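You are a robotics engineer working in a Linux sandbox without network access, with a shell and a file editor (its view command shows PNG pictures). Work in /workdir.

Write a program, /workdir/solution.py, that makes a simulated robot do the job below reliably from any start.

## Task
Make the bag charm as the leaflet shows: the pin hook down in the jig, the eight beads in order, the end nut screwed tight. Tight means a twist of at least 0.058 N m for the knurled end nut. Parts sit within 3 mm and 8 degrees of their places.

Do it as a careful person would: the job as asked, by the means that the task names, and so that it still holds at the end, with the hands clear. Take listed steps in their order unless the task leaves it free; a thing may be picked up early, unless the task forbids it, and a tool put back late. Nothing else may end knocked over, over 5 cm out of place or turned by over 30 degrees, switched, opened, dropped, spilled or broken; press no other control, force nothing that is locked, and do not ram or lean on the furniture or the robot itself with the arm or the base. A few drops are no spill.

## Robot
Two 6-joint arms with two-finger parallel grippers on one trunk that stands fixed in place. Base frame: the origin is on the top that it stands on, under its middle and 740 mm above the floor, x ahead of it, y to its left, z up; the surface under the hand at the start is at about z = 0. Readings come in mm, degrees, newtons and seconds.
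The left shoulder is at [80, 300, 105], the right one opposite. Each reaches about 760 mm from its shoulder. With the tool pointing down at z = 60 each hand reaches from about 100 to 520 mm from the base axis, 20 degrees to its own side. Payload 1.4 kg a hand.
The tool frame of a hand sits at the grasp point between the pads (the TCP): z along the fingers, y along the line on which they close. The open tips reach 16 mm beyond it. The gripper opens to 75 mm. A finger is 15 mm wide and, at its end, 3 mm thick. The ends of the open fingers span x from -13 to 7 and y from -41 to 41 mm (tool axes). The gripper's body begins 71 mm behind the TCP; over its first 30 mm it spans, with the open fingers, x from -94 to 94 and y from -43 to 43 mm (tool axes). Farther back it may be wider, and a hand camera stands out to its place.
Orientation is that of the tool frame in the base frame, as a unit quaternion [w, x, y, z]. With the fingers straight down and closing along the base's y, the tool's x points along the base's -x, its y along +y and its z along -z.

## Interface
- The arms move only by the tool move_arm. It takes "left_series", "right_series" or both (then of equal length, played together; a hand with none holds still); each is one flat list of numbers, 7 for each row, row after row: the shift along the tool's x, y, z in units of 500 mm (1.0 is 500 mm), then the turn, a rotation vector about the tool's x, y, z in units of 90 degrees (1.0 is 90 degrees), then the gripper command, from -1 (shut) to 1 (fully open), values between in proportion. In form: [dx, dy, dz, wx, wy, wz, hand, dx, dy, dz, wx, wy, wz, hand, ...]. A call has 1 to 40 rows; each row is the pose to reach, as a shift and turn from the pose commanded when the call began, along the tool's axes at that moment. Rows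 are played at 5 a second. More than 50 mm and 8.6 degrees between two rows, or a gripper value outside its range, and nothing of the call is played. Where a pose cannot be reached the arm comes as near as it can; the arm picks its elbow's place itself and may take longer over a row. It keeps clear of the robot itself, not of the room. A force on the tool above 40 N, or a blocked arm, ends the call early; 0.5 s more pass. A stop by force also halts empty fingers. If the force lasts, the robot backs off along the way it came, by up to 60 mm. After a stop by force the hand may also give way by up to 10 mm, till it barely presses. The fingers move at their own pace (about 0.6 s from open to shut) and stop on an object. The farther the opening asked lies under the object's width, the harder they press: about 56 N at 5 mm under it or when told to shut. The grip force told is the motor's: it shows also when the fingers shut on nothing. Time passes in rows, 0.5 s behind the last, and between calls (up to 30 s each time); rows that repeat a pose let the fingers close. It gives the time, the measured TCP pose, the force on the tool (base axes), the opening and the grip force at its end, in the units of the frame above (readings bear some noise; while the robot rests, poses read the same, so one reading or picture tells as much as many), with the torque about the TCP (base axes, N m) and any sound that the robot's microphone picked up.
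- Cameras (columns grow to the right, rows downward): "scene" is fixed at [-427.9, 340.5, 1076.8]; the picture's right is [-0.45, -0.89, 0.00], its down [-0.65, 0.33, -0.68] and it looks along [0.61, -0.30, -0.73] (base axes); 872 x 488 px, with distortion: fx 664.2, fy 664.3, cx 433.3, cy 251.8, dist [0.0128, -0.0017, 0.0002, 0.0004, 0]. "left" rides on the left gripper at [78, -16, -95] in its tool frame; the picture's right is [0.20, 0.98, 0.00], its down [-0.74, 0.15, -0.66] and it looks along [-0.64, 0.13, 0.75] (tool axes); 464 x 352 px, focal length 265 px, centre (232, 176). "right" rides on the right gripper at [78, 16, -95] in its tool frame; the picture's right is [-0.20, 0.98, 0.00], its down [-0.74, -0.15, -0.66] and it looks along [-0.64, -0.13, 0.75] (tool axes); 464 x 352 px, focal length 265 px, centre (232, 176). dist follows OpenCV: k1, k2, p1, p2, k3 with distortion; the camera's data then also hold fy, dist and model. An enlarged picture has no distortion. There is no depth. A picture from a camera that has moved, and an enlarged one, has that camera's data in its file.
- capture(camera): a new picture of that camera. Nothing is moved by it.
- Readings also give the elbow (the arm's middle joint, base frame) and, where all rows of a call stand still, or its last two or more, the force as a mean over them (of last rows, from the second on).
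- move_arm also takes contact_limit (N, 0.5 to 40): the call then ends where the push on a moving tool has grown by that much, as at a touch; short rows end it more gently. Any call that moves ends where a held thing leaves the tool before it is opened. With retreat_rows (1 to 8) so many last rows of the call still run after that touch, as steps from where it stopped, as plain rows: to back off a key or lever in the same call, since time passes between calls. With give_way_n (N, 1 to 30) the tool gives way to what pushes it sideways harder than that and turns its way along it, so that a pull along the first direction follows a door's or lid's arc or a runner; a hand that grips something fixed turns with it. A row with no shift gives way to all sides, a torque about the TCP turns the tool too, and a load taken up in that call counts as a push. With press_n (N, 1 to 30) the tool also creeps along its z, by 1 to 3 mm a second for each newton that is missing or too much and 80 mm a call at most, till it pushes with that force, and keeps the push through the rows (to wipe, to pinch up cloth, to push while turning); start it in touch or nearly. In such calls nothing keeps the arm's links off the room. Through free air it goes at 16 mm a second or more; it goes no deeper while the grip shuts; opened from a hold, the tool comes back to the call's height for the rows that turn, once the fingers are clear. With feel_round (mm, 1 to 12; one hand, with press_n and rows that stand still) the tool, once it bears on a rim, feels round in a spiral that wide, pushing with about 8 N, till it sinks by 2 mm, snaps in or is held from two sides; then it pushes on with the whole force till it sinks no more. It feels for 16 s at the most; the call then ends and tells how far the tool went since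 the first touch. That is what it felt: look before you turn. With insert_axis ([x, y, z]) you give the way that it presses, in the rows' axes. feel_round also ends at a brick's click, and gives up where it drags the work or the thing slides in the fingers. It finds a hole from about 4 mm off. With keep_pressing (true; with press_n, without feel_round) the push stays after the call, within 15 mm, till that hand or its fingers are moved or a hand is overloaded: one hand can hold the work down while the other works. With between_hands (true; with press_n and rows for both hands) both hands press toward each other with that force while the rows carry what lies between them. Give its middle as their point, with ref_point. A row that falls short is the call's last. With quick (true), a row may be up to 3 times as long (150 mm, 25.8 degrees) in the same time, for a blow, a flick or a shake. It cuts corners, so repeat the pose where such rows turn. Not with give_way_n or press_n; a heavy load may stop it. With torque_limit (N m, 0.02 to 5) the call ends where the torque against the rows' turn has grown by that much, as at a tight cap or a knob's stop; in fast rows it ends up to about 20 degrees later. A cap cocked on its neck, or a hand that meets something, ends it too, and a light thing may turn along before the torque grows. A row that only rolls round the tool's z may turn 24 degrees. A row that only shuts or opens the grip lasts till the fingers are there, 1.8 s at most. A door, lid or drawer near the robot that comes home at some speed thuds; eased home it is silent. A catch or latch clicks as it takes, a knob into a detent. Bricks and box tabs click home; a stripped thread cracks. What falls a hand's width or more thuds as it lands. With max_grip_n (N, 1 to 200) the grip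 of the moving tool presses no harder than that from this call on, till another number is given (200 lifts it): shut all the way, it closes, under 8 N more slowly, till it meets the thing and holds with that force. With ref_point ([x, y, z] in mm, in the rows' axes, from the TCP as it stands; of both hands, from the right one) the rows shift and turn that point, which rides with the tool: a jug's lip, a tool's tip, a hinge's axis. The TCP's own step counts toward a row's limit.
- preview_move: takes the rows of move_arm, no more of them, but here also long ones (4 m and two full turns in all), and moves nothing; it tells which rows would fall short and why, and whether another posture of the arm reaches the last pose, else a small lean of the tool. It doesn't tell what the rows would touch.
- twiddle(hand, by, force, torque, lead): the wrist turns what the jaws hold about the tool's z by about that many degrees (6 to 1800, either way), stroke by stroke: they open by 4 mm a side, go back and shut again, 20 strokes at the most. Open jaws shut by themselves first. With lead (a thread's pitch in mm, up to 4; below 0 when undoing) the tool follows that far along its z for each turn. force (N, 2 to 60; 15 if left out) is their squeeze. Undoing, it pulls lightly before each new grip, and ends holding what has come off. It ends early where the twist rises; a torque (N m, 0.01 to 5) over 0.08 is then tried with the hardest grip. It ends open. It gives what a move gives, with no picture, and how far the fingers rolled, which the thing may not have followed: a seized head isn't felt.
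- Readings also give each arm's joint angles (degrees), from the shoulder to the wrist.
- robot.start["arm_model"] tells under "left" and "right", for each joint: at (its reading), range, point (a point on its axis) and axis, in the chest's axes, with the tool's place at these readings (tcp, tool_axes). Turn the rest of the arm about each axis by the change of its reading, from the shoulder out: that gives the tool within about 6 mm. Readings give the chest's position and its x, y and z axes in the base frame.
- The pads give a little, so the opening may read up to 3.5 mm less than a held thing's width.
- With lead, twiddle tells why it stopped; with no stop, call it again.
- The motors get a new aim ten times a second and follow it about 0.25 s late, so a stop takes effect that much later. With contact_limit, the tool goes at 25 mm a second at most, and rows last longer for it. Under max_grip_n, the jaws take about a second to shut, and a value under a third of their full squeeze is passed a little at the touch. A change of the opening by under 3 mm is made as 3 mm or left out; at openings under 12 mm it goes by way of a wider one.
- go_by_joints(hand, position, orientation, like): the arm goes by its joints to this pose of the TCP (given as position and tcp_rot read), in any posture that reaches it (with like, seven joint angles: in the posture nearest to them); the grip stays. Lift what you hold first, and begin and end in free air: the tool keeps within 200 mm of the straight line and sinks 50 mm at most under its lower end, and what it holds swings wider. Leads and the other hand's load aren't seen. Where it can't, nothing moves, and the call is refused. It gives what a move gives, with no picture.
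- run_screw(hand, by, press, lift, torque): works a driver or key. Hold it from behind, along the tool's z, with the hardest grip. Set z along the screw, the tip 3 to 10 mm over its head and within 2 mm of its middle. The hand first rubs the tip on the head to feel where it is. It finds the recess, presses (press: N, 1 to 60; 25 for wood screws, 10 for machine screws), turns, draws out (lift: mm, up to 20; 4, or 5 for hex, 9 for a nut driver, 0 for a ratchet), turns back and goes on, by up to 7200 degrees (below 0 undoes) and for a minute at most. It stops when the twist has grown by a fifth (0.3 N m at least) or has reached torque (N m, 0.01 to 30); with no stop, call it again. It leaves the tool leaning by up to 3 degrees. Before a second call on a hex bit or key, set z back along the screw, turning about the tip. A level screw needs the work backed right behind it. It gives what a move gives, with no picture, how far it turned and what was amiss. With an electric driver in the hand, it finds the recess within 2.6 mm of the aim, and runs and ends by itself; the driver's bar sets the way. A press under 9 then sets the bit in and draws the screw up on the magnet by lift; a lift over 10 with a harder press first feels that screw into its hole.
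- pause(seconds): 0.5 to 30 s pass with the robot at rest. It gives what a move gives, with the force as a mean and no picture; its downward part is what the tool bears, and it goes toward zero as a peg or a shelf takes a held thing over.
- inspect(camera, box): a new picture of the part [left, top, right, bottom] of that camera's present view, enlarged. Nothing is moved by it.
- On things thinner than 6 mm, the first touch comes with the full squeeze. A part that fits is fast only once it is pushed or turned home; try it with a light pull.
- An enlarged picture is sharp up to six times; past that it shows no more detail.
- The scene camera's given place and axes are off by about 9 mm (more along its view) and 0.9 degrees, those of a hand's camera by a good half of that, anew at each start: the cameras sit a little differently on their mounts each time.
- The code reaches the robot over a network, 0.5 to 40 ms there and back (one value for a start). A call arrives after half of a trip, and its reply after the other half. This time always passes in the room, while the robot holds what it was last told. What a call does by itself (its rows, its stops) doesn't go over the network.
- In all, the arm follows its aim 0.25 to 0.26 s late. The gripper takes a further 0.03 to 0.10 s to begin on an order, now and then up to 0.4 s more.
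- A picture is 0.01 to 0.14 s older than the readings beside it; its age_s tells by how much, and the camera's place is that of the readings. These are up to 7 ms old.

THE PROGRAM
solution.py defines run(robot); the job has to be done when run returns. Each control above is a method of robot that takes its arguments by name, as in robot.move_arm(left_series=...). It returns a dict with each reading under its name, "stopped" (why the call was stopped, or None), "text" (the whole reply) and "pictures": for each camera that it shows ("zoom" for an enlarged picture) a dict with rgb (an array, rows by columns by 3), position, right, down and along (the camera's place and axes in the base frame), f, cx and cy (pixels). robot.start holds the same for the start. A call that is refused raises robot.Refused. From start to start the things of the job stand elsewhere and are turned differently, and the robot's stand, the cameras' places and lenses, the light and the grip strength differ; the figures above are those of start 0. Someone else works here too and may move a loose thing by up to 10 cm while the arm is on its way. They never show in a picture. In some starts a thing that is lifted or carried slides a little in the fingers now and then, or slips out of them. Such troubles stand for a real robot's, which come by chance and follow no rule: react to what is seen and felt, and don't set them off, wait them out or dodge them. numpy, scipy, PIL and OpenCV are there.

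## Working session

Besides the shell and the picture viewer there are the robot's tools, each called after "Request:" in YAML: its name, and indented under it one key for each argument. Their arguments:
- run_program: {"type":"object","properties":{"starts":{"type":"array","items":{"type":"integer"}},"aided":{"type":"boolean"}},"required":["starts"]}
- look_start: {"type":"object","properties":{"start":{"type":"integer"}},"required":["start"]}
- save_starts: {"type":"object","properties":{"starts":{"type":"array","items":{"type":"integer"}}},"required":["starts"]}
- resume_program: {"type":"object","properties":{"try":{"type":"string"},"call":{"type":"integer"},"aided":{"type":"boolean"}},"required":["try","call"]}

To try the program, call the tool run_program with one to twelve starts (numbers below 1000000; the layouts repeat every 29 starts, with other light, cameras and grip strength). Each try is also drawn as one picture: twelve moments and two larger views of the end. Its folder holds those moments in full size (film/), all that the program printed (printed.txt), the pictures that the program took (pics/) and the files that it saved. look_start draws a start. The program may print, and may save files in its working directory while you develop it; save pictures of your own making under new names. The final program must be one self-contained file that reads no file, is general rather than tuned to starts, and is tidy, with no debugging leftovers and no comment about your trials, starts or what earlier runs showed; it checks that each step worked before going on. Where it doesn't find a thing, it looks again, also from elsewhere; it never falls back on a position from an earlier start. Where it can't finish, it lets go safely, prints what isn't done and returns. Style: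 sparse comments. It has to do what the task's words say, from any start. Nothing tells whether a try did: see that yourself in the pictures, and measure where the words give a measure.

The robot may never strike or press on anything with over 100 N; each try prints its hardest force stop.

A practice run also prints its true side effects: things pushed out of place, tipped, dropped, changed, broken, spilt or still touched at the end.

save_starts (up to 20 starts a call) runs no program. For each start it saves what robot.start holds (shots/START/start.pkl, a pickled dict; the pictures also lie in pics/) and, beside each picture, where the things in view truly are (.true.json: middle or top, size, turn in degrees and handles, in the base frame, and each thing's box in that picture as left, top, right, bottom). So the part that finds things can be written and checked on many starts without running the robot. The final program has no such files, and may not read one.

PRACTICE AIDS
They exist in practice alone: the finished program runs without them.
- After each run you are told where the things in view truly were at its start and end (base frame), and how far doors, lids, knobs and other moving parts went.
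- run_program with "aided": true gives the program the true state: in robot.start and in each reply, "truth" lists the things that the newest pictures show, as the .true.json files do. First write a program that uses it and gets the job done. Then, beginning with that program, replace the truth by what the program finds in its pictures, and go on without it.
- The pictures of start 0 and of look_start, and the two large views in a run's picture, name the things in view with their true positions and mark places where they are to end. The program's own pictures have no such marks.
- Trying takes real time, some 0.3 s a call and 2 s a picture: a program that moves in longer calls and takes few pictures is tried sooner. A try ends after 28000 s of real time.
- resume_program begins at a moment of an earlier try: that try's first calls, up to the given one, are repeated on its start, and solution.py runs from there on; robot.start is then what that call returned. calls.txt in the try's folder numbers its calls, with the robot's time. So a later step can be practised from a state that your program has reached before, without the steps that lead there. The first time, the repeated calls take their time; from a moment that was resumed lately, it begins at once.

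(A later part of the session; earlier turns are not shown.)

```bash
cd /workdir; cat src/shapes.py src/survey.py
```

```text
# ------------------------------------------------- shapes and their fitting

HOLE = 3.1


def ring(radius, z, count=72):
    a = np.arange(count) * 2 * np.pi / count
    return np.c_[radius * np.cos(a), radius * np.sin(a), np.full(count, z)]


def rectangle(half_x, half_y, z, x=0.0):
    return np.array([(x + s * half_x, t * half_y, z) for s, t in ((-1, -1), (1, -1), (1, 1), (-1, 1))], float)


def trace(corners, gap, closed=True):
    """Evenly spaced points and directions along a line through corners."""
    corners = np.r_[corners, corners[:1]] if closed else np.asarray(corners, float)
    steps = np.diff(corners, axis=0)
    length = np.r_[0, np.cumsum(norm(steps))]
    count = max(2, int(length[-1] / gap))
    at = (np.arange(count) + 0.5) / count * length[-1]
    i = np.searchsorted(length, at) - 1
    return corners[i] + unit(steps[i]) * (at - length[i])[:, None], unit(steps[i])


def outline(points, eye):
    """The corners of a convex body's outline as seen from the eye."""
    v = (points - eye) @ axes_along(unit(points.mean(0) - eye))
    hull = cv2.convexHull((1e3 * v[:, :2] / v[:, 2:]).astype(np.float32), returnPoints=False)
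    return points[hull.ravel()]


class Solid:
    """A convex body with lines on its faces, given as (corners, normal of the face; None on a round side)."""

    def __init__(self, points, lines, gap):
        self.points, self.gap = points, gap
        self.lines = [(*trace(corners, gap), normal) for corners, normal in lines]

    def edges(self, eye):
        parts = [trace(outline(self.points, eye), self.gap)]
        for points, directions, normal in self.lines:
            facing = np.sum(unit(eye - points) * (unit(points * [1, 1, 0]) if normal is None else normal), -1) > 0.15
            parts.append((points[facing], directions[facing]))
        return [np.concatenate(part) for part in zip(*parts)]


class Wire:
    """A round wire along corners, with a radius at each."""

    def __init__(self, corners, radii, gap):
        self.points, self.directions = trace(corners, gap, closed=False)
        length = np.r_[0, np.cumsum(norm(np.diff(corners, axis=0)))]
        at = (np.arange(len(self.points)) + 0.5) / len(self.points) * length[-1]
        self.radii = np.interp(at, length, np.broadcast_to(radii, len(length)))[:, None]

    def edges(self, eye):
        aside = unit(np.cross(self.directions, eye - self.points)) * self.radii
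        return np.r_[self.points + aside, self.points - aside], np.r_[self.directions, self.directions]


class Group:
    def __init__(self, *shapes):
        self.shapes = shapes

    def edges(self, eye):
        return [np.concatenate(part) for part in zip(*(shape.edges(eye) for shape in self.shapes))]


class Raised:
    def __init__(self, shape, by):
        self.shape, self.by = shape, by * UP

    def edges(self, eye):
        points, directions = self.shape.edges(eye - self.by)
        return points + self.by, directions


class Stack:
    """Solids at heights on one axis, seen from above; those from the blank one on only hide the others."""

    def __init__(self, levels, blank=None):
        self.levels, self.blank = levels, blank

    def edges(self, eye):
        parts = []
        for number, (solid, height) in enumerate(self.levels[:self.blank]):
            points, directions = Raised(solid, height).edges(eye)
            shown = np.ones(len(points), bool)
            for cover, level in self.levels[number + 1:number + 3]:
                rim = outline(cover.points + level * UP, eye) - eye
                sides = (points - eye) @ np.cross(rim, np.roll(rim, 1, 0)).T
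                shown &= (sides > 0).any(1) & (sides < 0).any(1)
            parts.append((points[shown], directions[shown]))
        return [np.concatenate(part) for part in zip(*parts)]


def turned_part(profile, holes=(-1, 1)):
    """A body of revolution from its upper half's (radius, height) pairs, ending at the flat's rim."""
    flat, top = profile[-1]
    points = np.concatenate([ring(r, s * z) for r, z in profile for s in (-1, 1)])
    lines = [(ring(flat, s * top), s * UP) for s in (-1, 1)] + [(ring(HOLE, s * top), s * UP) for s in holes]
    if len(profile) == 2:
        lines += [(ring(profile[0][0], s * profile[0][1]), None) for s in (-1, 1)]
    return Solid(points, lines, 0.9)


def ball(radius, flat, half_height):
    angles = np.linspace(0, np.arccos(flat / radius), 12)
    return turned_part([(radius * np.cos(a), half_height * np.sin(a) / np.sin(angles[-1])) for a in angles])


def barrel(radius, flat, half_height):
    return turned_part([(radius - (radius - flat) * s * s, s * half_height) for s in np.linspace(0, 1, 8)])


def cube(half, chamfer):
    faces = [spin(0, k * np.pi / 2) for k in range(4)] + [spin(1, s * np.pi / 2) for s in (-1, 1)]
    lines = [(rectangle(half - chamfer, half - chamfer, half) @ R.T, R @ UP) for R in faces]
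    return Solid(np.concatenate([corners for corners, _ in lines]), lines, 0.9)


def block(half_x, half_y, height, gap, marks=()):
    top = rectangle(half_x, half_y, height)
    return Solid(np.r_[top, top * [1, 1, 0]], [(corners, UP) for corners in (top, *marks)], gap)


class Kind:
    def __init__(self, name, shape, width, height, count):
        self.name, self.shape, self.count = name, shape, count
        self.width, self.height = width, height
        self.square = name in ("purple", "green")


KINDS = {kind.name: kind for kind in (
    Kind("gold", turned_part([(9, 3.3), (7.85, 4.5)]), 18, 9, 2),
    Kind("teal", barrel(8.45, 6.5, 10), 17, 20, 2),
    Kind("white", ball(10, 5.5, 9), 20, 18, 2),
    Kind("orange", ball(12.4, 6.25, 11.55), 25, 23, 1),
    Kind("purple", cube(8.5, 1.0), 17, 17, 1),
    Kind("nut", turned_part([(7.55, 6.35), (6.35, 7.6)], holes=()), 15, 15, 1),
    Kind("pink", ball(10, 5.5, 9), 20, 18, 1),
    Kind("green", cube(8.5, 1.0), 17, 17, 1),
    Kind("black", barrel(8.45, 6.5, 10), 17, 20, 1))}
ORDER = ["gold", "teal", "white", "orange", "white", "purple", "teal", "gold"]
NUT = KINDS["nut"]

BOARD_TOP, JIG_TOP, REST_TOP = 10.0, 33.5, 6.0
BOARD_HALF, JIG_HALF, REST_HALF = np.array([[85.0, 60.0], [39.9, 24.9], [65.0, 20.0]])
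BOARD = block(*BOARD_HALF, BOARD_TOP, 5.0)
JIG = block(*JIG_HALF, JIG_TOP, 1.5, [rectangle(9.35, 3.0, JIG_TOP)])
REST = block(*REST_HALF, REST_TOP, 2.5)
LYING_FLAT = [8, 8, 0.01, 1e-4, 1e-4, 0.15]

# the pin's origin lies under its collar, its z runs to the tip and its x across the hook
COLLAR, PIN_TIP, HOOK_END, PIN_RESTING = 3.0, 146.5, -28.0, 21.5
LOOP = np.array([(1.2, 0, -1.5), (3.5, 0, -4.2), (7, 0, -14), (7, 0, -20.6), (4, 0, -25.1), (0, 0, -26.25)])
HOOK = Wire(np.r_[LOOP, LOOP[-2::-1] * [-1, 1, 1]], 1.8, 0.6)
DISC = Solid(np.r_[ring(6, 0), ring(6, COLLAR)], [(ring(6, 0), -UP), (ring(6, COLLAR), UP)], 0.6)
POINT = Solid(np.r_[ring(1.5, -10), ring(1.5, -2.5), ring(0.45, 0)], [], 0.25)


def rod(low, high, gap=1.2):
    return Wire(np.array([low, high])[:, None] * UP, 1.5, gap)


SHANK = Group(DISC, rod(COLLAR + 2, PIN_TIP - 10), Raised(POINT, PIN_TIP))
PIN_ENDS = Group(HOOK, DISC, rod(COLLAR + 2, PIN_TIP - 10, 4.0), Raised(POINT, PIN_TIP))
PIN = Kind("pin", Group(HOOK, SHANK), 3, PIN_TIP, 1)
FINGER = np.array([(-0.2, -2, -0.9), (-11, -2, -0.9), (0.5, -2, -14), (-22.5, -2, -14), (0, -0.1, 0), (0, 1, 0),
                   (-0.1, 1.2, -0.9), (1, 2.8, -14), (-21, 2.8, -14), (-11, 1.2, -0.9)])


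def behind_fingers(eye, points, pose, opening):
    """Which points the fingers or body of a hand at this pose hide from the eye."""
    p, R = pose
    eye, points = (eye - p) @ R, (points - p) @ R
    hidden = np.zeros(len(points), bool)
    for sign, out in itertools.product((-1, 1), (0.4, 2, 5, 9, 14, 20)):
        share = (sign * (opening / 2 + out) - eye[1]) / (points[:, 1] - eye[1] + 1e-9)
        x, _, z = (eye + share[:, None] * (points - eye)).T
        thick = np.interp(z, [-60, -8, 16], [30, 6, 3])
        hidden |= ((share > 0) & (share < 1) & (z < 17) & (z > -70) & (out < thick)
                   & (x < 7.5 - 0.06 * z) & (x > np.interp(z, [-60, -30, 17], [-70, -41, -5])))
    share = (-62 - eye[2]) / (points[:, 2] - eye[2] + 1e-9)
    x, y, _ = (eye + share[:, None] * (points - eye)).T
    return hidden | ((share > 0) & (share < 1) & (x < 14) & (x > -95) & (np.abs(y) < 50))


def seen_edges(view, shape, pose):
    """World points of a shape's visible edges, their picture positions and normals there."""
    p, R = pose
    points, directions = shape.edges((view.eye - p) @ R)
    points, directions = p + points @ R.T, directions @ R.T
    uv = view.project(points)
    along = unit(view.project(points + 0.1 * directions) - uv)
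    keep = view.inside(uv, 3) & ~view.covered(points)
    return points[keep], uv[keep], along[keep] @ [[0, 1], [-1, 0]], keep.mean()


def edge_field(view, shrink):
    """Edge direction as a doubled-angle vector of up to unit length, at a lower resolution."""
    if shrink not in view.fields:
        image = view.rgb.astype(np.float32)
        if shrink > 1:
            image = cv2.resize(image, None, fx=1 / shrink, fy=1 / shrink, interpolation=cv2.INTER_AREA)
        image = cv2.GaussianBlur(image, (0, 0), 0.8 if shrink > 1 else 1.1)
        light = image.mean(2, keepdims=True) + 30
        dx, dy = (cv2.Sobel(image, -1, *order) / (8 * light) for order in ((1, 0), (0, 1)))
        xx, yy, xy = (dx * dx).sum(2), (dy * dy).sum(2), (dx * dy).sum(2)
        view.fields[shrink] = np.stack([xx - yy, 2 * xy], -1) / (xx + yy + 0.035 ** 2)[..., None]
    return view.fields[shrink]


def doubled(normals):
    return np.c_[normals[:, 0] ** 2 - normals[:, 1] ** 2, 2 * normals[:, 0] * normals[:, 1]]


def match(view, shape, poses, reach, grain=0.5, count=3):
    """The best of these poses, each slid across the view by up to reach; grain is mm a cell."""
    scale = view.f / view.depth(poses[0][0])
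    shrink = max(1, int(round(grain * scale)))
    r = int(np.ceil(reach * scale / shrink))
    field = np.pad(edge_field(view, shrink), ((r, r + 1), (r, r + 1), (0, 0)))
    windows = np.lib.stride_tricks.sliding_window_view(field, (2 * r + 1, 2 * r + 1), (0, 1))
    found = []
    for p, R in poses:
        _, uv, normals, _ = seen_edges(view, shape, (p, R))
        if len(uv) < 12:
            continue
        column, row = (uv / shrink).astype(int).T
        scores = np.einsum("nc,ncij->ij", doubled(normals).astype(np.float32), windows[row, column]) / (len(uv) + 25)
        i, j = np.unravel_index(scores.argmax(), scores.shape)
        ray = view.ray(view.project(p) + shrink * np.array([j - r, i - r]))
        found.append((float(scores[i, j]), (view.eye + ray * norm(p - view.eye), R)))
    return sorted(found, key=lambda f: -f[0])[:count]


def edge_offsets(view, uv, normals, reach):
    """How far along each normal the likeliest edge lies, and how clear it is (0 to 1)."""
    if "smooth" not in view.fields:
        view.fields["smooth"] = cv2.GaussianBlur(view.rgb.astype(np.float32), (0, 0), 0.7)
    step = max(0.5, reach / 12)
    steps = np.arange(-int(reach / step) - 2, int(reach / step) + 3) * step
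    across = normals @ [[0, 1], [-1, 0]]
    at = uv[:, None, None] + steps[:, None, None] * normals[:, None, None] + np.array([[-1.5], [0], [1.5]]) * across[:, None, None]
    profile = sample(view.fields["smooth"], at).mean(2)
    slope = norm(profile[:, 2:] - profile[:, :-2]) / (2 * step) / (profile.mean((1, 2))[:, None] + 30)
    before, middle, after = slope[:, :-2], slope[:, 1:-1], slope[:, 2:]
    clear = middle ** 2 / (middle ** 2 + 0.03 ** 2) * ((middle >= before) & (middle > after))
    pick = (clear * middle ** 0.3 * np.exp(-(steps[2:-2] / reach) ** 2)).argmax(1)
    a, b, c = (v[np.arange(len(uv)), pick] for v in (before, middle, after))
    return steps[2:-2][pick] + step * np.clip(0.5 * (a - c) / (a - 2 * b + c - 1e-9), -0.5, 0.5), clear[np.arange(len(uv)), pick]


class Fit:
    """A shape's pose, fitted to the edges in some views.

    It is held to the prior pose by spread: shifts and turns along and about the given axes.
    """

    def __init__(self, views, shape, pose, spread, axes=np.eye(3), prior=None, reach=1.2):
        self.p, self.R = pose
        prior = pose if prior is None else prior
        hold = np.kron(np.eye(2), axes.T) / np.asarray(spread, float)[:, None]
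        for share in (1, 1, 0.6, 0.4, 0.25, 0.2, 0.2):
            rows, wants = [hold], [-hold @ np.r_[self.p - prior[0], rotvec(self.R @ prior[1].T)]]
            support, facings, self.shown = [], [np.zeros((10, 2))], 0.0
            for view in views:
                points, uv, normals, shown = seen_edges(view, shape, self.pose)
                if len(points) < 8:
                    continue
                scale = view.f / view.depth(points)
                span = max(2.0, reach * share * scale.mean())
                offset, clear = edge_offsets(view, uv, normals, span)
                push = normals @ view.axes[:, :2].T - np.sum(normals * (uv - view.centre), 1)[:, None] / view.f * view.axes[:, 2]
                weight = np.sqrt(clear / (1 + (offset / (0.35 * span)) ** 2)) / max(1.0, 0.12 * scale.mean())
                rows.append(np.c_[push, np.cross(points - self.p, push)] * (scale * weight)[:, None])
                wants.append(offset * weight)
                facing = np.sum(sample(edge_field(view, 1), uv + offset[:, None] * normals) * doubled(normals), 1)
                support.append(np.maximum(facing, 0) * np.exp(-(offset / max(1.0, 0.2 * scale.mean())) ** 2))
                facings.append(doubled(normals))
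                self.shown = max(self.shown, shown)
            rows = np.concatenate(rows)
            self.doubt = np.linalg.inv(rows.T @ rows)
            change = self.doubt @ (rows.T @ np.concatenate(wants))
            self.p, self.R = self.p + change[:3], turn(change[3:]) @ self.R
        support = np.concatenate([np.zeros(10)] + support)
        self.one_sided = norm(support @ np.concatenate(facings)) / (support.sum() + 1e-9)
        self.score, self.evidence = support.mean(), (support - 0.3).sum()

    @property
    def pose(self):
        return self.p, self.R


def search(view, shape, poses, reach, spread, axes=np.eye(3), grain=0.5, count=3, others=()):
    """The best fit that grows from the best matches; None if the shape is out of view."""
    fits = [Fit([view, *others], shape, pose, spread, axes, reach=2.4 * grain)
            for _, pose in match(view, shape, poses, reach, grain, count)]
    return max(fits, key=lambda fit: fit.evidence, default=None)


# -------------------------------------------------------------- the survey

# inward turn, radius, height, swing and tilt of the poses that each arm looks from
SURVEY = [(-25, 200, 190, 0, 12), (15, 200, 190, 0, 12), (55, 200, 190, 0, 12), (95, 200, 190, 10, 15),
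          (85, 300, 160, -55, 15), (65, 340, 180, 45, 22), (50, 400, 200, -10, 28), (25, 300, 130, 55, 25),
          (5, 380, 170, -10, 20), (-5, 330, 130, 75, 10)]
OUTSKIRTS = [(130, 200, 190, 0, 20), (100, 330, 190, 20, 25), (30, 470, 170, 0, 35), (0, 470, 170, 0, 35),
             (-30, 370, 190, 0, 25), (-70, 230, 190, 0, 15), (-120, 200, 190, 0, 15)]


def scene_tiles(bench):
    return [bench.zoom(bench.scene, uv, 2.7) for uv in itertools.product((145, 436, 727), (81, 244, 407))]


def look_round(bench, poses):
    """Yields the view from each of these poses of each arm."""
    for arm in bench.arms.values():
        for pose in poses:
            q = bench.polar_pose(arm, *pose)
            if q is not None:
                bench.travel(arm, q, grip=75)
                yield bench.capture(arm)
        bench.park(arm)


def gather_views(bench):
    """Wide views, close-ups of beads and fingertip sightings from all three cameras."""
    for arm in bench.arms.values():
        bench.park(arm)
    wide, close, tips = scene_tiles(bench), [], []
    for number, view in enumerate(look_round(bench, SURVEY)):
        arm = view.camera
        wide.append(view)
        spots = [uv for _, uv, _ in colour_blobs(view, bench.hidden(view))]
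        close += [bench.zoom(arm, uv, 6) for uv in spots if norm(view.on_level(uv, 10) - view.eye) < 480]
        for sign in (-1, 1) if number % 3 == 1 else ():
            p, R = arm.pose
            tips.append(fingertip(bench.close_up(arm, p + R @ [4, sign * 39, 12], 20), sign))
    return wide, close, [tip for tip in tips if tip]


def upright_poses(kind, p):
    return [(p, spin(2, yaw * DEG)) for yaw in (range(0, 90, 10) if kind.square else [0])]


def calibrate(bench, wide, close, tips):
    """Calibrates the arms and cameras on the beads, and gives those."""
    blobs = [(view, name, uv) for view in wide for name, uv, _ in colour_blobs(view, bench.hidden(view))]
    beads = calibrate_roughly(bench.cameras, blobs, tips)
    for reach in (6, 2):
        sightings = []
        for view in close + [view for view in wide if view.camera is bench.scene]:
            view.update()
            for kind, mark in beads:
                p = mark.state[:3]
                if view.inside(view.project(p), 12 * view.f / view.depth(p)):
                    fit = search(view, kind.shape, upright_poses(kind, p), reach, [6, 6, 6, 0.01, 0.01, 1], count=2)
                    if fit and fit.score > 0.38:
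                        sightings.append(Sighting(view, mark, view.project(fit.p), 0.5))
            view.fields.clear()
        for kind, mark in beads:
            mark.level, mark.doubt = rest_level(kind, mark.state[2] - 2), 0.5
        if len(sightings) < 12:
            raise Trouble("too few beads are in view to calibrate on")
        adjust(bench.cameras, sightings, tips)
    for view in wide + close:
        view.update()
    return [Part(kind, mark.pose) for kind, mark in beads if any(s.mark is mark for s in sightings)]


def fit_fixture(views, masks, shape, pose):
    def shows(view, mask):
        uv = view.project(pose[0] + 15 * UP)
        return view.inside(uv, 20) and not mask[int(uv[1]), int(uv[0])] and 50 < view.depth(pose[0]) < 2 * view.f

    views = [view for view, mask in zip(views, masks) if shows(view, mask)]
    return Fit(views, shape, Fit(views, shape, pose, LYING_FLAT, reach=7).pose, LYING_FLAT, reach=2.5)


def woodiness(mosaic):
    colours = mosaic.colours
    return np.clip(-4 * (colours[..., 1] + colours[..., 2]), 0, 1) * is_tint(colours, "wood", 0.3) * (colours[..., 0] > -0.2)


def clutter_map(bench, mosaic):
    """Distances to the large unknown things: where no view shows bare table."""
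    flat = mosaic.places * [1, 1, 0]
    known = [to_fixture(flat, *fixture) for fixture in bench.fixtures()] + [to_feet(flat) - 10]
    unknown = (mosaic.seen & ~mosaic.bare & (np.min(known, 0) > 8)).astype(np.uint8)
    large = cv2.morphologyEx(unknown, cv2.MORPH_OPEN, cv2.getStructuringElement(cv2.MORPH_ELLIPSE, (13, 13)))
    return np.maximum(cv2.distanceTransform(1 - large, cv2.DIST_L2, 5) * mosaic.CELL - 10, 0)


def find_fixtures(bench, views):
    """Finds the leaflet, the boards, the jig, the pin's rest and the clutter."""
    for _ in range(2):
        bench.leaflet = find_leaflet(views[:9] + views[9::2], bench.leaflet)[0]
    bench.leaflet_doubt = 15.0
    masks = [bench.hidden(view) for view in views]
    low, high = Mosaic(views, masks, 9), Mosaic(views, masks, JIG_TOP)

    def best(found, shape):
        fits = [fit_fixture(views, masks, shape, pose) for _, pose in found]
        return sorted([fit for fit in fits if fit.score > 0.2], key=lambda fit: -fit.score)

    jigs = best(high.rectangles(woodiness(high), JIG_HALF, 3), JIG)
    if not jigs:
        raise Trouble("the jig was not found")
    bench.jig = jigs[0].pose
    grey = is_tint(low.colours, "grey", 0.17) & (low.colours[..., 0] > 0)
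    bench.boards = [fit.pose for fit in best(low.rectangles(grey, BOARD_HALF, 3), BOARD)[:2]]
    wood = woodiness(low) * (to_fixture(low.places, bench.jig, JIG_BOXES) > 12)
    bench.rest = next((fit.pose for fit in best(low.rectangles(wood, REST_HALF, 2), REST)), None)
    bench.clutter = clutter_map(bench, low)
    for view in views:
        view.fields.clear()


def survey(bench):
    bench.leaflet = find_leaflet([bench.make_view(bench.scene, bench.robot.start["pictures"]["scene"])])[0]
    wide, close, tips = gather_views(bench)
    bench.parts = calibrate(bench, wide, close, tips)
    bench.views = wide
    find_fixtures(bench, wide)
```

```bash
cd /workdir; cat src/dev.py src/full.py; cat tmp/resume.py tmp/sum.sh; grep -n "c45[0-9]\|c46[0-9]\|c47[0-9]" runs/025_start5/out.txt | cut -c1-220 | head -50
```

```text
# ---- development helpers
import pickle, time, traceback, base64, zlib, sys, os
np.set_printoptions(precision=2, suppress=True, linewidth=200)
LOG = []
OUT = open('out.txt', 'w', buffering=1)
T0 = time.time()
CALLS = [0]
def say(*a): print('%4.0f c%d' % (time.time() - T0, CALLS[0]), *a, file=OUT)
def caller(skip=('make_view', 'logged_view', 'zoom', 'close_up', 'capture', '<listcomp>', '<genexpr>', 'caller')):
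    f = sys._getframe(1)
    while f.f_code.co_name in skip: f = f.f_back
    return f.f_code.co_name
_make_view = Bench.make_view
def logged_view(self, camera, picture):
    v = _make_view(self, camera, picture); tag = caller()
    v.entry = dict(tag=tag, side=v.camera.side, png=cv2.imencode('.jpg' if tag == 'gather_views' else '.png', v.rgb)[1], f=v.f, centre=v.centre, joints=v.joints, table=v.table, call=CALLS[0],
                   hands=[(a.side, q, o) for a, q, o in v.hands], marks={}, n=len(LOG))
    LOG.append(v.entry); return v
Bench.make_view = logged_view
def mark(views, shape, fit):
    for v in views:
        if hasattr(v, 'entry'):
            uv = seen_edges(v, shape, fit.pose)[1]; old = v.entry['marks'].get(id(shape))
            if old is None or len(views) > 1 or fit.evidence >= old[2]: v.entry['marks'][id(shape)] = (uv.astype(np.float32), fit.score, fit.evidence if len(views) == 1 else 1e9)
_fit = Fit.__init__
def logged_fit(self, views, shape, *a, **k):
    _fit(self, views, shape, *a, **k); mark(views, shape, self)
Fit.__init__ = logged_fit
def state(b):
    return dict(errors=[c.errors for c in b.cameras], leaflet=b.leaflet, doubt=b.leaflet_doubt, boards=b.boards, jig=b.jig, rest=b.rest, more=dict(clutter=b.clutter, tight=b.tight), tables=b.tables,
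                parts=[(p.kind.name, p.p, p.R) for p in b.parts], flags=[{k: v for k, v in vars(p).items() if k not in ('kind', 'p', 'R')} for p in b.parts],
                pin=None if b.pin is None else b.pin.pose, pinflags=None if b.pin is None else {k: v for k, v in vars(b.pin).items() if k not in ('kind', 'p', 'R')},
                arms={s: (a.aim, a.grip, a.reading and {k: v for k, v in a.reading.items() if k not in ('pictures', 'truth')}) for s, a in b.arms.items()}, call=CALLS[0])
POINTS = []
def checkpoint(b, name): POINTS.append((name, pickle.loads(pickle.dumps(state(b))))); say('checkpoint', name)
def dump(b, **k):
    pickle.dump(dict(log=LOG, start={k: v for k, v in b.robot.start.items() if k != 'truth'}, state=state(b), points=POINTS, **k), open('log.pkl', 'wb'))
TRUTH = []
class Proxy:
    def __init__(self, robot, start=None):
        self.real, self.start, self.Refused = robot, start or robot.start, robot.Refused
    def __getattr__(self, name):
        def call(**k):
            CALLS[0] += 1
            r = getattr(self.real, name)(**k)
            if r.get('truth'): TRUTH[:] = r['truth']
            odd = [l for l in r.get('text', '').split('\n') if l.strip() and not l.startswith(('time', 'left_', 'right_', 'chest', 'left joints', 'right joints'))]
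            if odd and name not in ('inspect', 'capture'): say('   TEXT', name, ' | '.join(odd)[:500])
            return r
        return call
def brief(x):
    if isinstance(x, Part): return '%s@%s z%s' % (x.kind.name if x.kind else 'pin', x.p.round(1), x.R[:, 2].round(2))
    if isinstance(x, Kind): return x.name
    if isinstance(x, Arm): return x.side
    if isinstance(x, Fit): return 'fit(%s z%s s%.2f e%.0f sh%.2f)' % (x.p.round(1), x.R[:, 2].round(2), x.score, x.evidence, x.shown)
    if isinstance(x, View): return 'v%d' % x.entry['n'] if hasattr(x, 'entry') else 'view'
    if isinstance(x, np.ndarray): return str(x.round(2)) if x.size < 8 else 'arr'
    if isinstance(x, (str, bool, int, type(None))): return str(x)
    if isinstance(x, float): return '%.2f' % x
    if isinstance(x, (list, tuple)): return '(' + ','.join(map(brief, x[:4])) + ')' if len(x) < 5 else '[%d]' % len(x)
    if type(x).__name__ == 'Grasp': return 'grasp(%s hp%s axis%s open%.0f)' % (x.arm.side, x.p.round(1), x.R[:, 2].round(2), x.opening)
    return ''
DEPTH = [0]
def trace_calls(*names):
    def wrap_(fn):
        def traced(*a, **k):
            DEPTH[0] += 1; pad = ' ' * DEPTH[0]; head = fn.__name__ + '(' + ' '.join(filter(None, map(brief, a))) + ')'
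            try: r = fn(*a, **k); say(pad + head, '->', brief(r)); return r
            except Trouble as e: say(pad + head, 'TROUBLE', e); raise
            except Exception as e: say(pad + head, 'TROUBLE BUG', traceback.format_exc()[-900:]); raise
            finally: DEPTH[0] -= 1
        return traced
    for n in names:
        if '.' in n: c, m = n.split('.'); setattr(globals()[c], m, wrap_(getattr(globals()[c], m)))
        else: globals()[n] = wrap_(globals()[n])
STRAYS = []
_play = Arm.play
def logged_play(self, joints, *a, **k):
    why = _play(self, joints, *a, **k); p, R = self.read_pose()
    off, ang = norm(p - self.aim[0]), norm(rotvec(R.T @ self.aim[1])) / DEG
    if (off > 8 or ang > 2.5) and STRAYS.append(0) is None and len(STRAYS) < 12: say('   STRAYED %s %.1f mm %.1f deg rows %d' % (self.side, off, ang, len(joints)), self.joints / DEG, self.aimed_joints / DEG)
    return why
Arm.play = logged_play
def restore(b, S):
    for c, e in zip(b.cameras, S['errors']): c.errors = e
    b.leaflet, b.leaflet_doubt, b.boards, b.jig, b.rest, b.tables = [S[k] for k in ('leaflet', 'doubt', 'boards', 'jig', 'rest', 'tables')]
    b.parts = [Part(KINDS[k], (p, R)) for k, p, R in S['parts']]
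    for p, f in zip(b.parts, S['flags']): vars(p).update(f)
    b.pin = None if S['pin'] is None else Pin(S['pin'])
    if b.pin: vars(b.pin).update(S['pinflags'])
    for s, a in b.arms.items(): a.aim, a.grip, a.reading = S['arms'][s]
    vars(b).update(S.get('more', {}))
def dev_bench(robot):
    if 'RESUME' not in globals(): return Bench(Proxy(robot))
    D = pickle.loads(zlib.decompress(base64.b64decode(RESUME)))
    for p in D['start']['pictures'].values(): p['rgb'] = np.zeros(p['rgb'], np.uint8)
    b = Bench(Proxy(robot, D['start'])); restore(b, D['state']); CALLS[0] = D['state']['call']
    for a in b.arms.values():
        a.reading = robot.start if 'left_position' in robot.start else a.reading
        if a.strayed(6): a.aim = a.read_pose()
    return b
trace_calls('hunt','find_part','find_pin','examine','examine_pin','plan','take','carry','put_down','measure','align','refit','confirm','lower','beside_pin','spot_held',
            'stance','straighten','nudge','square_up','grip_nut','handy_way','restage','nut_gap','sound_out','sweep','let_go','recover','crown_grasp','Bench.park')
_go=Arm.go
def logged_go(self,p,R=None,**k):
    r=_go(self,p,R,**k); say('      go',self.side,p.round(1),'err',(self.pose[0]-p).round(1),'F',self.reading[self.side+'_force'],'open',self.opening); return r
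Arm.go=logged_go
def say_truth(b):
    if not TRUTH or b.jig is None: return
    b.robot.capture(camera='scene')
    say('TRUTH',' | '.join('%s %s y%.0f t%.0f'%(t['name'].split()[0],np.array(t['centre'],int),t['yaw'],t['tilt']) for t in sorted(TRUTH,key=lambda t:t['centre'][2]) if norm((t['centre']-b.jig[0])[:2])<25 and t['name'].split()[0] in('charm','purple','knurled')))
def stepped(fn):
    def step(b,*a):
        say('STEP',fn.__name__,*map(brief,a))
        try: fn(b,*a)
        except Trouble as e: say('MISHAP',fn.__name__,e); raise
        except Exception as e: say('MISHAP BUG',traceback.format_exc()[-1200:]); raise
        finally: dump(b)
        if fn.__name__=='take_stock': say('jig',b.jig[0],bearing(b.jig[1][:,0])/DEG,'rest',b.rest and b.rest[0],' '.join(map(brief,b.parts)))
        say_truth(b); checkpoint(b,'%s%d'%(fn.__name__,len(b.charm())))
    return step
for n in ('take_stock','stand_pin','thread','start_nut','screw','recover'): globals()[n]=stepped(globals()[n])
_set_grip=Arm.set_grip
def logged_grip(self,o,**k):
    r=_set_grip(self,o,**k)
    if o==0: say('      shut',self.side,k.get('max_grip_n'),'->',self.opening)
    return r
Arm.set_grip=logged_grip
def run(robot):
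    b=dev_bench(robot)
    try: finish(b)
    except Exception as e: say(traceback.format_exc()); print('FAILED',e)
    import resource; say('END rss',resource.getrusage(0).ru_maxrss/1e3,'cpu',time.process_time())
    dump(b)
# resume.py RUN POINT exp.py : builds solution.py that goes on from a checkpoint
import sys,pickle,glob,zlib,base64,subprocess
run,point,*exps=sys.argv[1:]
path=glob.glob('/workdir/runs/'+run.replace('_','_start'))[0]
D=pickle.load(open(path+'/log.pkl','rb')); S=D['state'] if point=='end' else [s for n,s in D['points'] if n==point][-1]
for p in D['start']['pictures'].values(): p['rgb']=p['rgb'].shape
open('/workdir/tmp/state.py','w').write('RESUME = %r\nPOINT_NAME = %r\n'%(base64.b64encode(zlib.compress(pickle.dumps(dict(start=D['start'],state=S)))),point))
subprocess.run(['./build.sh','solution.py','src/dev.py','tmp/state.py']+exps,cwd='/workdir')
print(path.split('/')[-1],'call',S['call'])
#!/bin/bash
for d in /workdir/runs/$1_start*; do echo "== ${d##*/}"; grep -h "MISHAP\|BUG\|TRUTH.*purple\|CUBE\|END rss\|TEXT" $d/out.txt | grep -v "torque grew" | cut -c1-${2:-170} | head -${3:-24}; done
292: 598 c450       go left [278.2 109.8 185.8] err [0.6 0.1 0.2] F [-1.1, 0.2, 0.6] open 15.7
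293: 607 c451       go left [278.2 109.8 163.8] err [ 0.1 -0.1 -0.1] F [0.3, 0.9, 1.7] open 15.7
294: 607 c451  lower(grasp(left hp[-1.4 -1.8 10.5] axis[ 0.95 -0.01  0.3 ] open33) ([280.    99.36 184.  ],[280.    99.35 162.  ]) arr) -> True
295: 607 c452   spot_held(v210 grasp(left hp[-1.4 -1.8 10.5] axis[ 0.95 -0.01  0.3 ] open33) ([280.11  99.29 161.91],arr)) -> fit([282.3  99.7 160.9] z[-0.01 -0.   -1.  ] s0.49 e30 sh0.90)
296: 607 c452  beside_pin(grasp(left hp[-1.4 -1.8 10.5] axis[ 0.95 -0.01  0.3 ] open33)) -> False
297: 612 c453       go left [278.2 109.8 154.3] err [-0.2  0.6 -0.6] F [2.3, -1.7, 2.3] open 15.7
298: 615 c456  confirm(teal@[280.   99.4 151.5] z[ 0. -0. -1.]) -> fit([280.6  99.7 151.8] z[-0.04 -0.02 -1.  ] s0.32 e3 sh1.00)
299: 616 c457 TRUTH charm [280 100  93] y90 t0 | purple [280  99 133] y-90 t0
300: 616 c457 checkpoint thread8
301: 616 c457 STEP thread gold
302: 616 c457   park(left [ 1.42  0.77  0.9   1.16 -0.06 -0.12]) -> None
303: 622 c458    TEXT move_arm right hand out of reach, approached as far as the arm can: row 14 (row 14: the arm would meet the other arm; short by 4.0 mm and 0.0 degrees)
304: 622 c458  examine(gold@[126.  271.8   4.5] z[-0.  0.  1.]) TROUBLE the arm fell short of a pose
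305: 622 c458 MISHAP thread the arm fell short of a pose
306: 622 c458 STEP traced
307: 623 c460   let_go() -> None
308: 623 c460   park(left) -> None
309: 626 c461   park(right) -> None
310: 629 c464    stance(1.80) -> ([280.08  98.94  35.17],arr)
311: 629 c464   straighten() -> False
312: 629 c464  recover() -> None
313: 630 c465 TRUTH charm [280 100  93] y90 t0 | purple [280  99 133] y-90 t0
314: 630 c465 checkpoint traced8
315: 630 c465 STEP thread gold
316: 630 c465   park(left [ 1.36  0.85  0.75  1.27 -0.2  -0.52]) -> None
317: 634 c466    TEXT move_arm right hand out of reach, approached as far as the arm can: row 24 (row 24: the arm would meet the other arm; short by 19.0 mm and 3.0 degrees)
318: 634 c466  examine(gold@[126.  271.8   4.5] z[-0.  0.  1.]) TROUBLE the arm fell short of a pose
319: 634 c466 MISHAP thread the arm fell short of a pose
320: 634 c466 STEP traced
321: 636 c468   let_go() -> None
322: 638 c469   park(left) -> None
323: 641 c470   park(right) -> None
324: 643 c473    stance(1.80) -> ([279.59  99.35  35.6 ],arr)
325: 643 c473   straighten() -> False
326: 643 c473  recover() -> None
327: 644 c474 TRUTH charm [280 100  93] y90 t0 | purple [280  99 133] y-90 t0
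328: 644 c474 checkpoint traced8
329: 644 c474 STEP thread gold
330: 645 c474   park(left [ 1.39  0.79  0.86  1.19 -0.13 -0.32]) -> None
331: 652 c475    TEXT move_arm right hand out of reach, approached as far as the arm can: row 23 (row 23: the arm would meet the other arm; short by 24.0 mm and 3.0 degrees)
332: 652 c475  examine(gold@[126.  271.8   4.5] z[-0.  0.  1.]) TROUBLE the arm fell short of a pose
333: 652 c475 MISHAP thread the arm fell short of a pose
334: 652 c475 STEP traced
335: 663 c477    STRAYED right 18.1 mm 0.7 deg rows 4 [ 60.73  36.8   52.43  69.19   6.79 -16.16] [ 60.92  33.29  55.09  69.47   7.28 -15.91]
336: 663 c477   let_go() -> None
337: 688 c478   park(left) -> None
338: 699 c479    TEXT move_arm right hand out of reach, approached as far as the arm can: row 27 (row 27: joint 4 at its end (1 is at the shoulder); short by 8.0 mm and 3.0 degrees)
339: 699 c479   park(right) TROUBLE the arm fell short of a pose
340: 699 c479  recover() TROUBLE the arm fell short of a pose
341: 699 c479 MISHAP traced the arm fell short of a pose
```

```bash
cd /workdir; sed -n 341,420p runs/025_start5/out.txt | cut -c1-230; cat src/kin.py | sed -n 1,155p
```

```text
 699 c479 MISHAP traced the arm fell short of a pose
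 700 c479 STEP traced
 700 c479   let_go() -> None
 700 c480   park(left) -> None
 702 c481   park(right) -> None
 708 c487    stance(1.80) -> ([279.83  97.73  34.32],arr)
 708 c487    crown_grasp(pin@[280.   99.4  33.5] z[-0.  0.  1.] [280.    99.36 170.  ]) -> (grasp(left hp[ 0.   0.  13.3] axis[-0.5   0.   -0.87] open26),arr)
 712 c491       go left [276.   92.9 182.4] err [ 0.6 -0.8  0.6] F [-2.0, 1.8, -1.2] open 35.8
 714 c494       go left [276.   93.1 182.4] err [ 0.1 -0.1  0.2] F [0.0, 0.9, -0.7] open 35.8
 722 c495       shut left 25 -> 2.3
 732 c497       go left [275.4 104.3 181.6] err [-0.3  0.9 -0.1] F [-0.9, -1.1, 0.3] open 2.3
 735 c499    nudge(grasp(left hp[ 0.   0.  13.3] axis[-0.5   0.   -0.87] open36) (,([280.59  88.93 170.53],arr)) ([280.59  88.93 170.53],arr) ([280.    99.36 170.  ],arr)) -> None
 736 c502    stance(2.00) -> ([279.23  99.29  35.34],arr)
 736 c502   straighten() -> False
 736 c502  recover() -> None
 737 c503 TRUTH charm [280 100  93] y89 t0 | purple [280 100 133] y-57 t0
 737 c503 checkpoint traced8
 737 c503 STEP thread gold
 739 c504   park(left [ 1.27  0.74  0.81  1.39 -0.27 -0.78]) -> None
 743 c506  examine(gold@[126.  271.8   4.5] z[-0.  0.  1.]) -> True
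 744 c506  plan(gold@[126.8 272.    4.5] z[ 0. -0.  1.]) -> None
 744 c506   handy_way(left [404.4  139.41   0.  ] gold@[126.8 272.    4.5] z[ 0. -0.  1.]) -> ([ 0.91 -0.42 -0.  ],1.00)
 744 c506   handy_way(right [148.93 -55.68   0.  ] gold@[126.8 272.    4.5] z[ 0. -0.  1.]) -> ([ 0.34  0.94 -0.  ],1.00)
 745 c506   plan(gold@[126.8 272.    4.5] z[ 0. -0.  1.]) -> None
 745 c506   plan(gold@[126.8 272.    4.5] z[ 0. -0.  1.]) -> None
 746 c506   plan(gold@[126.8 272.    4.5] z[ 0. -0.  1.]) -> grasp(right hp[ 1.4  0.  14.8] axis[-0.64  0.   -0.77] open34)
 747 c506    park(left [ 1.28  0.82  1.    0.87 -0.55 -0.75]) -> None
 749 c508    refit(gold@[126.8 272.    4.5] z[ 0. -0.  1.] (v224)) -> None
 751 c511       go right [134.1 259.5  28.2] err [ 0.4  0.4 -1. ] F [-1.2, -2.2, -1.8] open 34.1
 751 c512    refit(gold@[123.8 274.3   4.5] z[ 0. -0.  1.] (v224,v225)) -> None
 752 c513    TEXT move_arm the left upper arm leant on something, up to 6 N
 753 c514    TEXT move_arm right hand out of reach, approached as far as the arm can: row 2 (row 2: the arm would meet the other arm; short by 5.0 mm and 0.0 degrees) | the left upper arm leant on something, up to 4 N
 753 c514   take(grasp(right hp[ 1.4  0.  14.8] axis[-0.64  0.   -0.77] open34)) TROUBLE the arm fell short of a pose
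 753 c514  restage(gold@[126.8 272.    4.5] z[ 0. -0.  1.]) TROUBLE the arm fell short of a pose
 753 c514 MISHAP thread the arm fell short of a pose
 753 c514 STEP traced
 754 c516   let_go() -> None
 754 c516   park(left) -> None
 764 c517   park(right) -> None
 768 c520    stance(1.80) -> ([280.02  98.67  34.76],arr)
 768 c520   straighten() -> False
 768 c520  recover() -> None
 769 c521 TRUTH charm [280 100  93] y90 t0 | purple [280  99 133] y166 t0
 769 c521 checkpoint traced8
 769 c521 STEP thread gold
 771 c522   park(left [ 1.26  0.74  0.79  1.4  -0.27 -0.78]) -> None
 776 c524  examine(gold@[126.6 272.4   5.3] z[ 0. -0.  1.]) -> True
 776 c524  plan(gold@[127.1 273.    4.5] z[ 0. -0.  1.]) -> None
 776 c524   handy_way(left [404.4  139.41   0.  ] gold@[127.1 273.    4.5] z[ 0. -0.  1.]) -> ([ 0.91 -0.42 -0.  ],1.00)
 776 c524   handy_way(right [148.93 -55.68   0.  ] gold@[127.1 273.    4.5] z[ 0. -0.  1.]) -> ([ 0.34  0.94 -0.  ],1.00)
 777 c524   plan(gold@[127.1 273.    4.5] z[ 0. -0.  1.]) -> None
 777 c524   plan(gold@[127.1 273.    4.5] z[ 0. -0.  1.]) -> None
 778 c524   plan(gold@[127.1 273.    4.5] z[ 0. -0.  1.]) -> None
 779 c524   plan(gold@[127.1 273.    4.5] z[ 0. -0.  1.]) -> grasp(left hp[-1.5  0.  14. ] axis[ 0.64  0.   -0.77] open34)
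 785 c525    park(right [-0.16  0.26  2.18  1.38  0.05 -0.04]) -> None
 787 c527    refit(gold@[127.1 273.    4.5] z[ 0. -0.  1.] (v229)) -> None
 789 c530       go left [142.1 272.2  27.7] err [ 0.6 -0.3 -0.4] F [2.2, 0.4, 0.5] open 35.1
 790 c531    refit(gold@[124.7 273.    4.5] z[ 0. -0.  1.] (v229,v230)) -> None
 790 c532    TEXT move_arm left hand out of reach, approached as far as the arm can: row 2 (row 2: the arm would meet the robot's body; short by 3.0 mm and 0.0 degrees)
 790 c532   take(grasp(left hp[-1.5  0.  14. ] axis[ 0.64  0.   -0.77] open34)) TROUBLE the arm fell short of a pose
 790 c532  restage(gold@[127.1 273.    4.5] z[ 0. -0.  1.]) TROUBLE the arm fell short of a pose
 790 c532 MISHAP thread the arm fell short of a pose
 790 c532 STEP traced
 791 c533   let_go() -> None
 793 c534   park(left) -> None
 794 c535   park(right) -> None
 798 c538    stance(1.80) -> ([280.24  99.    34.84],arr)
 798 c538   straighten() -> False
 798 c538  recover() -> None
 799 c539 TRUTH charm [280 100  93] y90 t0 | purple [280  99 133] y166 t0
 799 c539 checkpoint traced8
 799 c539 STEP thread gold
 801 c540   park(left [ 1.27  0.74  0.79  1.4  -0.27 -0.78]) -> None
 806 c542  examine(gold@[125.  272.8   6.2] z[ 0. -0.  1.]) -> True
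 807 c542  plan(gold@[126.9 272.6   4.5] z[ 0. -0.  1.]) -> None
 807 c542   handy_way(left [404.4  139.41   0.  ] gold@[126.9 272.6   4.5] z[ 0. -0.  1.]) -> ([ 0.91 -0.42 -0.  ],1.00)
 807 c542   handy_way(right [148.93 -55.68   0.  ] gold@[126.9 272.6   4.5] z[ 0. -0.  1.]) -> ([ 0.34  0.94 -0.  ],1.00)
 808 c542   plan(gold@[126.9 272.6   4.5] z[ 0. -0.  1.]) -> None
 808 c542   plan(gold@[126.9 272.6   4.5] z[ 0. -0.  1.]) -> None
 809 c542   plan(gold@[126.9 272.6   4.5] z[ 0. -0.  1.]) -> None
"""Makes the beaded bag charm: pin into the jig, eight beads in order, end nut tight.

Lengths are in mm and angles in radians, unless a name or a call says degrees.
"""
import itertools

import cv2
import numpy as np
from scipy import ndimage
from scipy.optimize import least_squares
from scipy.spatial.transform import Rotation

SIDE = {"left": 1, "right": -1}
DOWN = np.diag([-1.0, 1.0, -1.0])
X, Y, UP = np.eye(3)
DEG = np.pi / 180


class Trouble(Exception):
    """A step did not work."""


# ---------------------------------------------------------------- geometry

def spin(axis, angle):
    angle = np.asarray(angle, float)
    i, j = (axis + 1) % 3, (axis + 2) % 3
    R = np.zeros(angle.shape + (3, 3))
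    R[..., axis, axis] = 1
    R[..., i, i] = R[..., j, j] = np.cos(angle)
    R[..., j, i] = np.sin(angle)
    R[..., i, j] = -np.sin(angle)
    return R


def norm(v):
    return np.linalg.norm(v, axis=-1)


def unit(v):
    v = np.asarray(v, float)
    return v / np.maximum(norm(v), 1e-9)[..., None]


def turn(vector):
    return Rotation.from_rotvec(vector).as_matrix()


def rotvec(R):
    return Rotation.from_matrix(R).as_rotvec()


def across(v, direction):
    return v - (v @ direction) * direction


def meeting_point(eyes, rays):
    flat = [np.eye(3) - np.outer(ray, ray) for ray in rays]
    return np.linalg.solve(sum(flat), sum(P @ eye for P, eye in zip(flat, eyes)))


def wrap(angle, period=2 * np.pi):
    return (angle + period / 2) % period - period / 2


def bearing(v):
    return np.arctan2(v[..., 1], v[..., 0])


def angle_between(a, b):
    return np.arccos(np.clip(np.sum(unit(a) * unit(b), -1), -1, 1))


def axes_along(z):
    """The least turn that brings the vertical to z."""
    axis = np.cross(UP, z)
    return turn((unit(axis) if norm(axis) > 1e-9 else X) * angle_between(UP, z))


def orient(heading, tilt):
    """Tool axes: the closing line level, the fingers leaning ahead by tilt."""
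    return spin(2, heading) @ spin(1, -np.asarray(tilt)) @ DOWN


def grid(*ranges):
    return [g.ravel() for g in np.meshgrid(*ranges, indexing="ij")]


# -------------------------------------------------------------- kinematics

UPPER_ARM = np.array([0, 0, 264.0])
FOREARM = np.array([245.0, 0, 60])
WRIST = np.array([0, 0, -74.0])
HAND = np.array([-44, 0, -166.3])


def shoulder(side):
    return np.array([60.0, 300.0 * SIDE[side], 105.0])


def chain(side, q):
    """Shoulder, elbow, wrist, wrist centre and TCP, and the tool's axes."""
    q = np.moveaxis(np.asarray(q, float), -1, 0)
    R = spin(2, q[0])
    points = [shoulder(side) + R @ (20 * X)]
    for pitch, link in ((q[1], UPPER_ARM), (q[2] - np.pi / 2, FOREARM), (q[3] - np.pi / 2, WRIST)):
        R = R @ spin(1, pitch)
        points.append(points[-1] + R @ link)
    R = R @ spin(0, -q[4]) @ spin(2, -q[5])
    points.append(points[-1] + R @ HAND)
    return np.stack(points, -2), R @ DOWN


def fk(side, q):
    points, R = chain(side, q)
    return points[..., 4, :], R


def ik(side, p, R):
    """Joint angles for a pose, and their least distance from a limit in degrees."""
    R = R @ DOWN
    c = p - R @ HAND - shoulder(side)
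    yaw = bearing(c)
    M = spin(2, -yaw) @ R
    pitch = np.arctan2(M[..., 0, 2], M[..., 2, 2])
    x = norm(c[..., :2]) - 20 - WRIST[2] * np.sin(pitch)
    z = c[..., 2] - WRIST[2] * np.cos(pitch)
    upper, fore = norm(UPPER_ARM), norm(FOREARM)
    stretch = (x * x + z * z - upper ** 2 - fore ** 2) / (2 * upper * fore)
    bend = np.arccos(np.clip(stretch, -1, 1))
    lean = np.arctan2(x, z) - np.arctan2(fore * np.sin(bend), upper + fore * np.cos(bend))
    elbow = bend + np.arctan2(FOREARM[2], FOREARM[0])
    q = np.stack([yaw, lean, elbow, pitch + np.pi - lean - elbow,
                  np.arcsin(np.clip(M[..., 1, 2], -1, 1)), -np.arctan2(M[..., 1, 0], M[..., 1, 1])], -1)
    return q, joint_room(q)


def joint_room(q):
    low, high = np.array([[-148, -88, 28, -88, -88, -118], [148, 118, 175, 88, 88, 118]])
    return np.minimum(q / DEG - low, high - q / DEG).min(-1)


def gravity_load(side, q):
    """Rough torque of the arm's weight about each joint, in N m."""
    points, R = chain(side, q)
    q = np.asarray(q)
    across = spin(2, q[..., 0]) @ Y
    wrist_axis = -spin(2, q[..., 0]) @ spin(1, q[..., 1:4].sum(-1) - np.pi) @ X
    axes = [across, across, across, wrist_axis, R[..., 2]]
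    P = np.moveaxis(points, -2, 0)
    masses = [(1.4, (P[0] + P[1]) / 2), (1.0, (P[1] + P[2]) / 2), (0.45, (P[2] + P[3]) / 2),
              (0.4, P[3] + R @ [0, 0, 20]), (0.6, P[3] + R @ [8, 0, 90])]
    load = [sum(m * np.sum(np.cross(c - P[min(j, 3)], -UP) * axes[j], -1) for m, c in masses[j:])
            for j in range(5)]
    return 9.81e-3 * np.stack([0 * load[0]] + load, -1)
```

```bash
cd /workdir; grep -h "TEXT" runs/02[2-5]_start*/out.txt | grep -v "torque grew" | sed 's/.*TEXT//' | cut -c1-190 | sort | uniq -c | sort -rn | head -50
```

```text
     27  move_arm stops so far: 1
      2  move_arm the left forearm leant on something, up to 6 N
      2  move_arm the left forearm leant on something, up to 22 N
      2  move_arm left hand out of reach, approached as far as the arm can: row 2 (row 2: the arm would meet the robot's body; short by 3.0 mm and 0.0 degrees)
      2  move_arm left hand out of reach, approached as far as the arm can: row 1 (row 1: the arm would meet the robot's body; short by 3.0 mm and 0.0 degrees)
      1  move_arm the right forearm leant on something, up to 12 N
      1  move_arm the left upper arm leant on something, up to 6 N
      1  move_arm the left forearm leant on something, up to 9 N
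      1  move_arm the left forearm leant on something, up to 5 N
      1  move_arm the left forearm leant on something, up to 25 N | stops so far: 1 | stopped in row 9 (left hand): the arm was blocked; the commanded pose is now the measured one
      1  move_arm the left forearm leant on something, up to 23 N
      1  move_arm the left forearm leant on something, up to 20 N
      1  move_arm the left forearm leant on something, up to 13 N
      1  move_arm the left forearm leant on something, up to 12 N
      1  move_arm the left forearm leant on something, up to 11 N
      1  move_arm right hand out of reach, approached as far as the arm can: row 27 (row 27: joint 4 at its end (1 is at the shoulder); short by 8.0 mm and 3.0 degrees)
      1  move_arm right hand out of reach, approached as far as the arm can: row 24 (row 24: the arm would meet the other arm; short by 19.0 mm and 3.0 degrees)
      1  move_arm right hand out of reach, approached as far as the arm can: row 23 (row 23: the arm would meet the other arm; short by 24.0 mm and 3.0 degrees)
      1  move_arm right hand out of reach, approached as far as the arm can: row 2 (row 2: the arm would meet the other arm; short by 5.0 mm and 0.0 degrees) | the left upper arm leant on something,
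      1  move_arm right hand out of reach, approached as far as the arm can: row 14 (row 14: the arm would meet the other arm; short by 4.0 mm and 0.0 degrees)
      1  move_arm left hand out of reach, approached as far as the arm can: row 7 (row 7: the arm would meet the other arm; short by 11.0 mm and 2.0 degrees)
      1  move_arm left hand out of reach, approached as far as the arm can: row 5 (row 5: the arm would meet the robot's body; short by 5.0 mm and 0.0 degrees)
      1  move_arm left hand out of reach, approached as far as the arm can: row 2 (row 2: the arm would meet the robot's body; short by 9.0 mm and 0.0 degrees)
      1  move_arm left hand out of reach, approached as far as the arm can: row 2 (row 2: the arm would meet the robot's body; short by 7.0 mm and 0.0 degrees)
      1  move_arm left hand out of reach, approached as far as the arm can: row 2 (row 2: the arm would meet the robot's body; short by 6.0 mm and 0.0 degrees)
      1  move_arm left hand out of reach, approached as far as the arm can: row 2 (row 2: the arm would meet the other arm; short by 18.0 mm and 9.0 degrees)
      1  move_arm left hand out of reach, approached as far as the arm can: row 15 (row 15: the arm would meet the other arm; short by 6.0 mm and 4.0 degrees)
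      1  move_arm left hand out of reach, approached as far as the arm can: row 10 (row 10: the arm would meet the other arm; short by 28.0 mm and 5.0 degrees)
```

```bash
cd /workdir; for s in 3 19; do echo == $s; grep -h "TRUTH\|checkpoint\|MISHAP" runs/025_start$s/out.txt | tail -22 | cut -c1-190; done; ls runs/025_start3 runs/025_start3/pics | head -20
```

```text
== 3
2161 c1114 MISHAP screw the nut does not run down the thread
2170 c1121 TRUTH charm [280 150  93] y88 t0 | purple [280 150 133] y178 t0 | knurled [280 151 178] y126 t0
2170 c1121 checkpoint traced10
2512 c1225 MISHAP screw the nut does not run down the thread
2547 c1251 TRUTH charm [280 150  93] y89 t0 | purple [280 150 133] y177 t0 | knurled [280 150 178] y113 t0
2547 c1251 checkpoint traced10
2863 c1356 MISHAP screw the nut does not run down the thread
2872 c1366 TRUTH charm [280 151  93] y88 t1 | purple [280 151 133] y176 t1 | knurled [280 152 178] y100 t1
2872 c1366 checkpoint traced10
3124 c1468 MISHAP screw the nut does not run down the thread
3151 c1494 TRUTH charm [280 150  93] y89 t0 | purple [280 150 133] y176 t0 | knurled [280 150 178] y87 t0
3151 c1494 checkpoint traced10
3464 c1597 MISHAP screw the nut does not run down the thread
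3473 c1604 TRUTH charm [280 150  93] y88 t0 | purple [280 150 133] y174 t0 | knurled [280 150 178] y74 t0
3473 c1604 checkpoint traced10
3786 c1708 MISHAP screw the nut does not run down the thread
3812 c1733 TRUTH charm [280 150  93] y89 t0 | purple [280 150 133] y174 t0 | knurled [280 150 178] y63 t0
3812 c1733 checkpoint traced10
4122 c1836 MISHAP screw the nut does not run down the thread
4129 c1843 TRUTH charm [280 150  93] y88 t0 | purple [280 150 133] y173 t0 | knurled [280 150 178] y49 t0
4129 c1843 checkpoint traced10
4451 c1946 MISHAP screw the nut does not run down the thread
== 19
1961 c958 MISHAP screw the nut does not run down the thread
1990 c981 TRUTH charm [280 100  93] y-92 t0 | purple [281 100 133] y-98 t0 | knurled [280 100 178] y48 t0
1990 c981 checkpoint traced10
2293 c1086 MISHAP screw the nut does not run down the thread
2321 c1108 TRUTH charm [280 100  93] y-92 t0 | purple [281 100 133] y-99 t0 | knurled [280 100 178] y35 t0
2321 c1108 checkpoint traced10
2648 c1211 MISHAP screw the nut does not run down the thread
2656 c1218 TRUTH charm [280 101  93] y-92 t1 | purple [281 101 133] y-100 t0 | knurled [280 102 178] y23 t0
2656 c1218 checkpoint traced10
2918 c1325 MISHAP screw the nut does not run down the thread
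2925 c1332 TRUTH charm [280 101  93] y-92 t0 | purple [281 101 133] y-101 t0 | knurled [280 101 178] y12 t0
2925 c1332 checkpoint traced10
3163 c1435 MISHAP screw the nut does not run down the thread
3170 c1442 TRUTH charm [280 101  93] y-92 t1 | purple [281 101 133] y-102 t1 | knurled [280 102 178] y3 t1
3170 c1442 checkpoint traced10
3472 c1545 MISHAP screw the nut does not run down the thread
3501 c1569 TRUTH charm [280 100  93] y-92 t0 | purple [281 100 133] y-102 t0 | knurled [280 100 178] y-6 t0
3501 c1569 checkpoint traced10
3791 c1672 MISHAP screw the nut does not run down the thread
3817 c1697 TRUTH charm [280 100  93] y-92 t0 | purple [281 100 133] y-103 t0 | knurled [280 100 178] y-16 t0
3817 c1697 checkpoint traced10
4110 c1800 MISHAP screw the nut does not run down the thread
runs/025_start3:
calls.txt
film
film.png
log.pkl
out.txt
pics
printed.txt
solution.py

runs/025_start3/pics:
000_left.json
000_left.png
000_right.json
000_right.png
000_scene.json
000_scene.png
004_zoom.json
004_zoom.png
005_zoom.json
```

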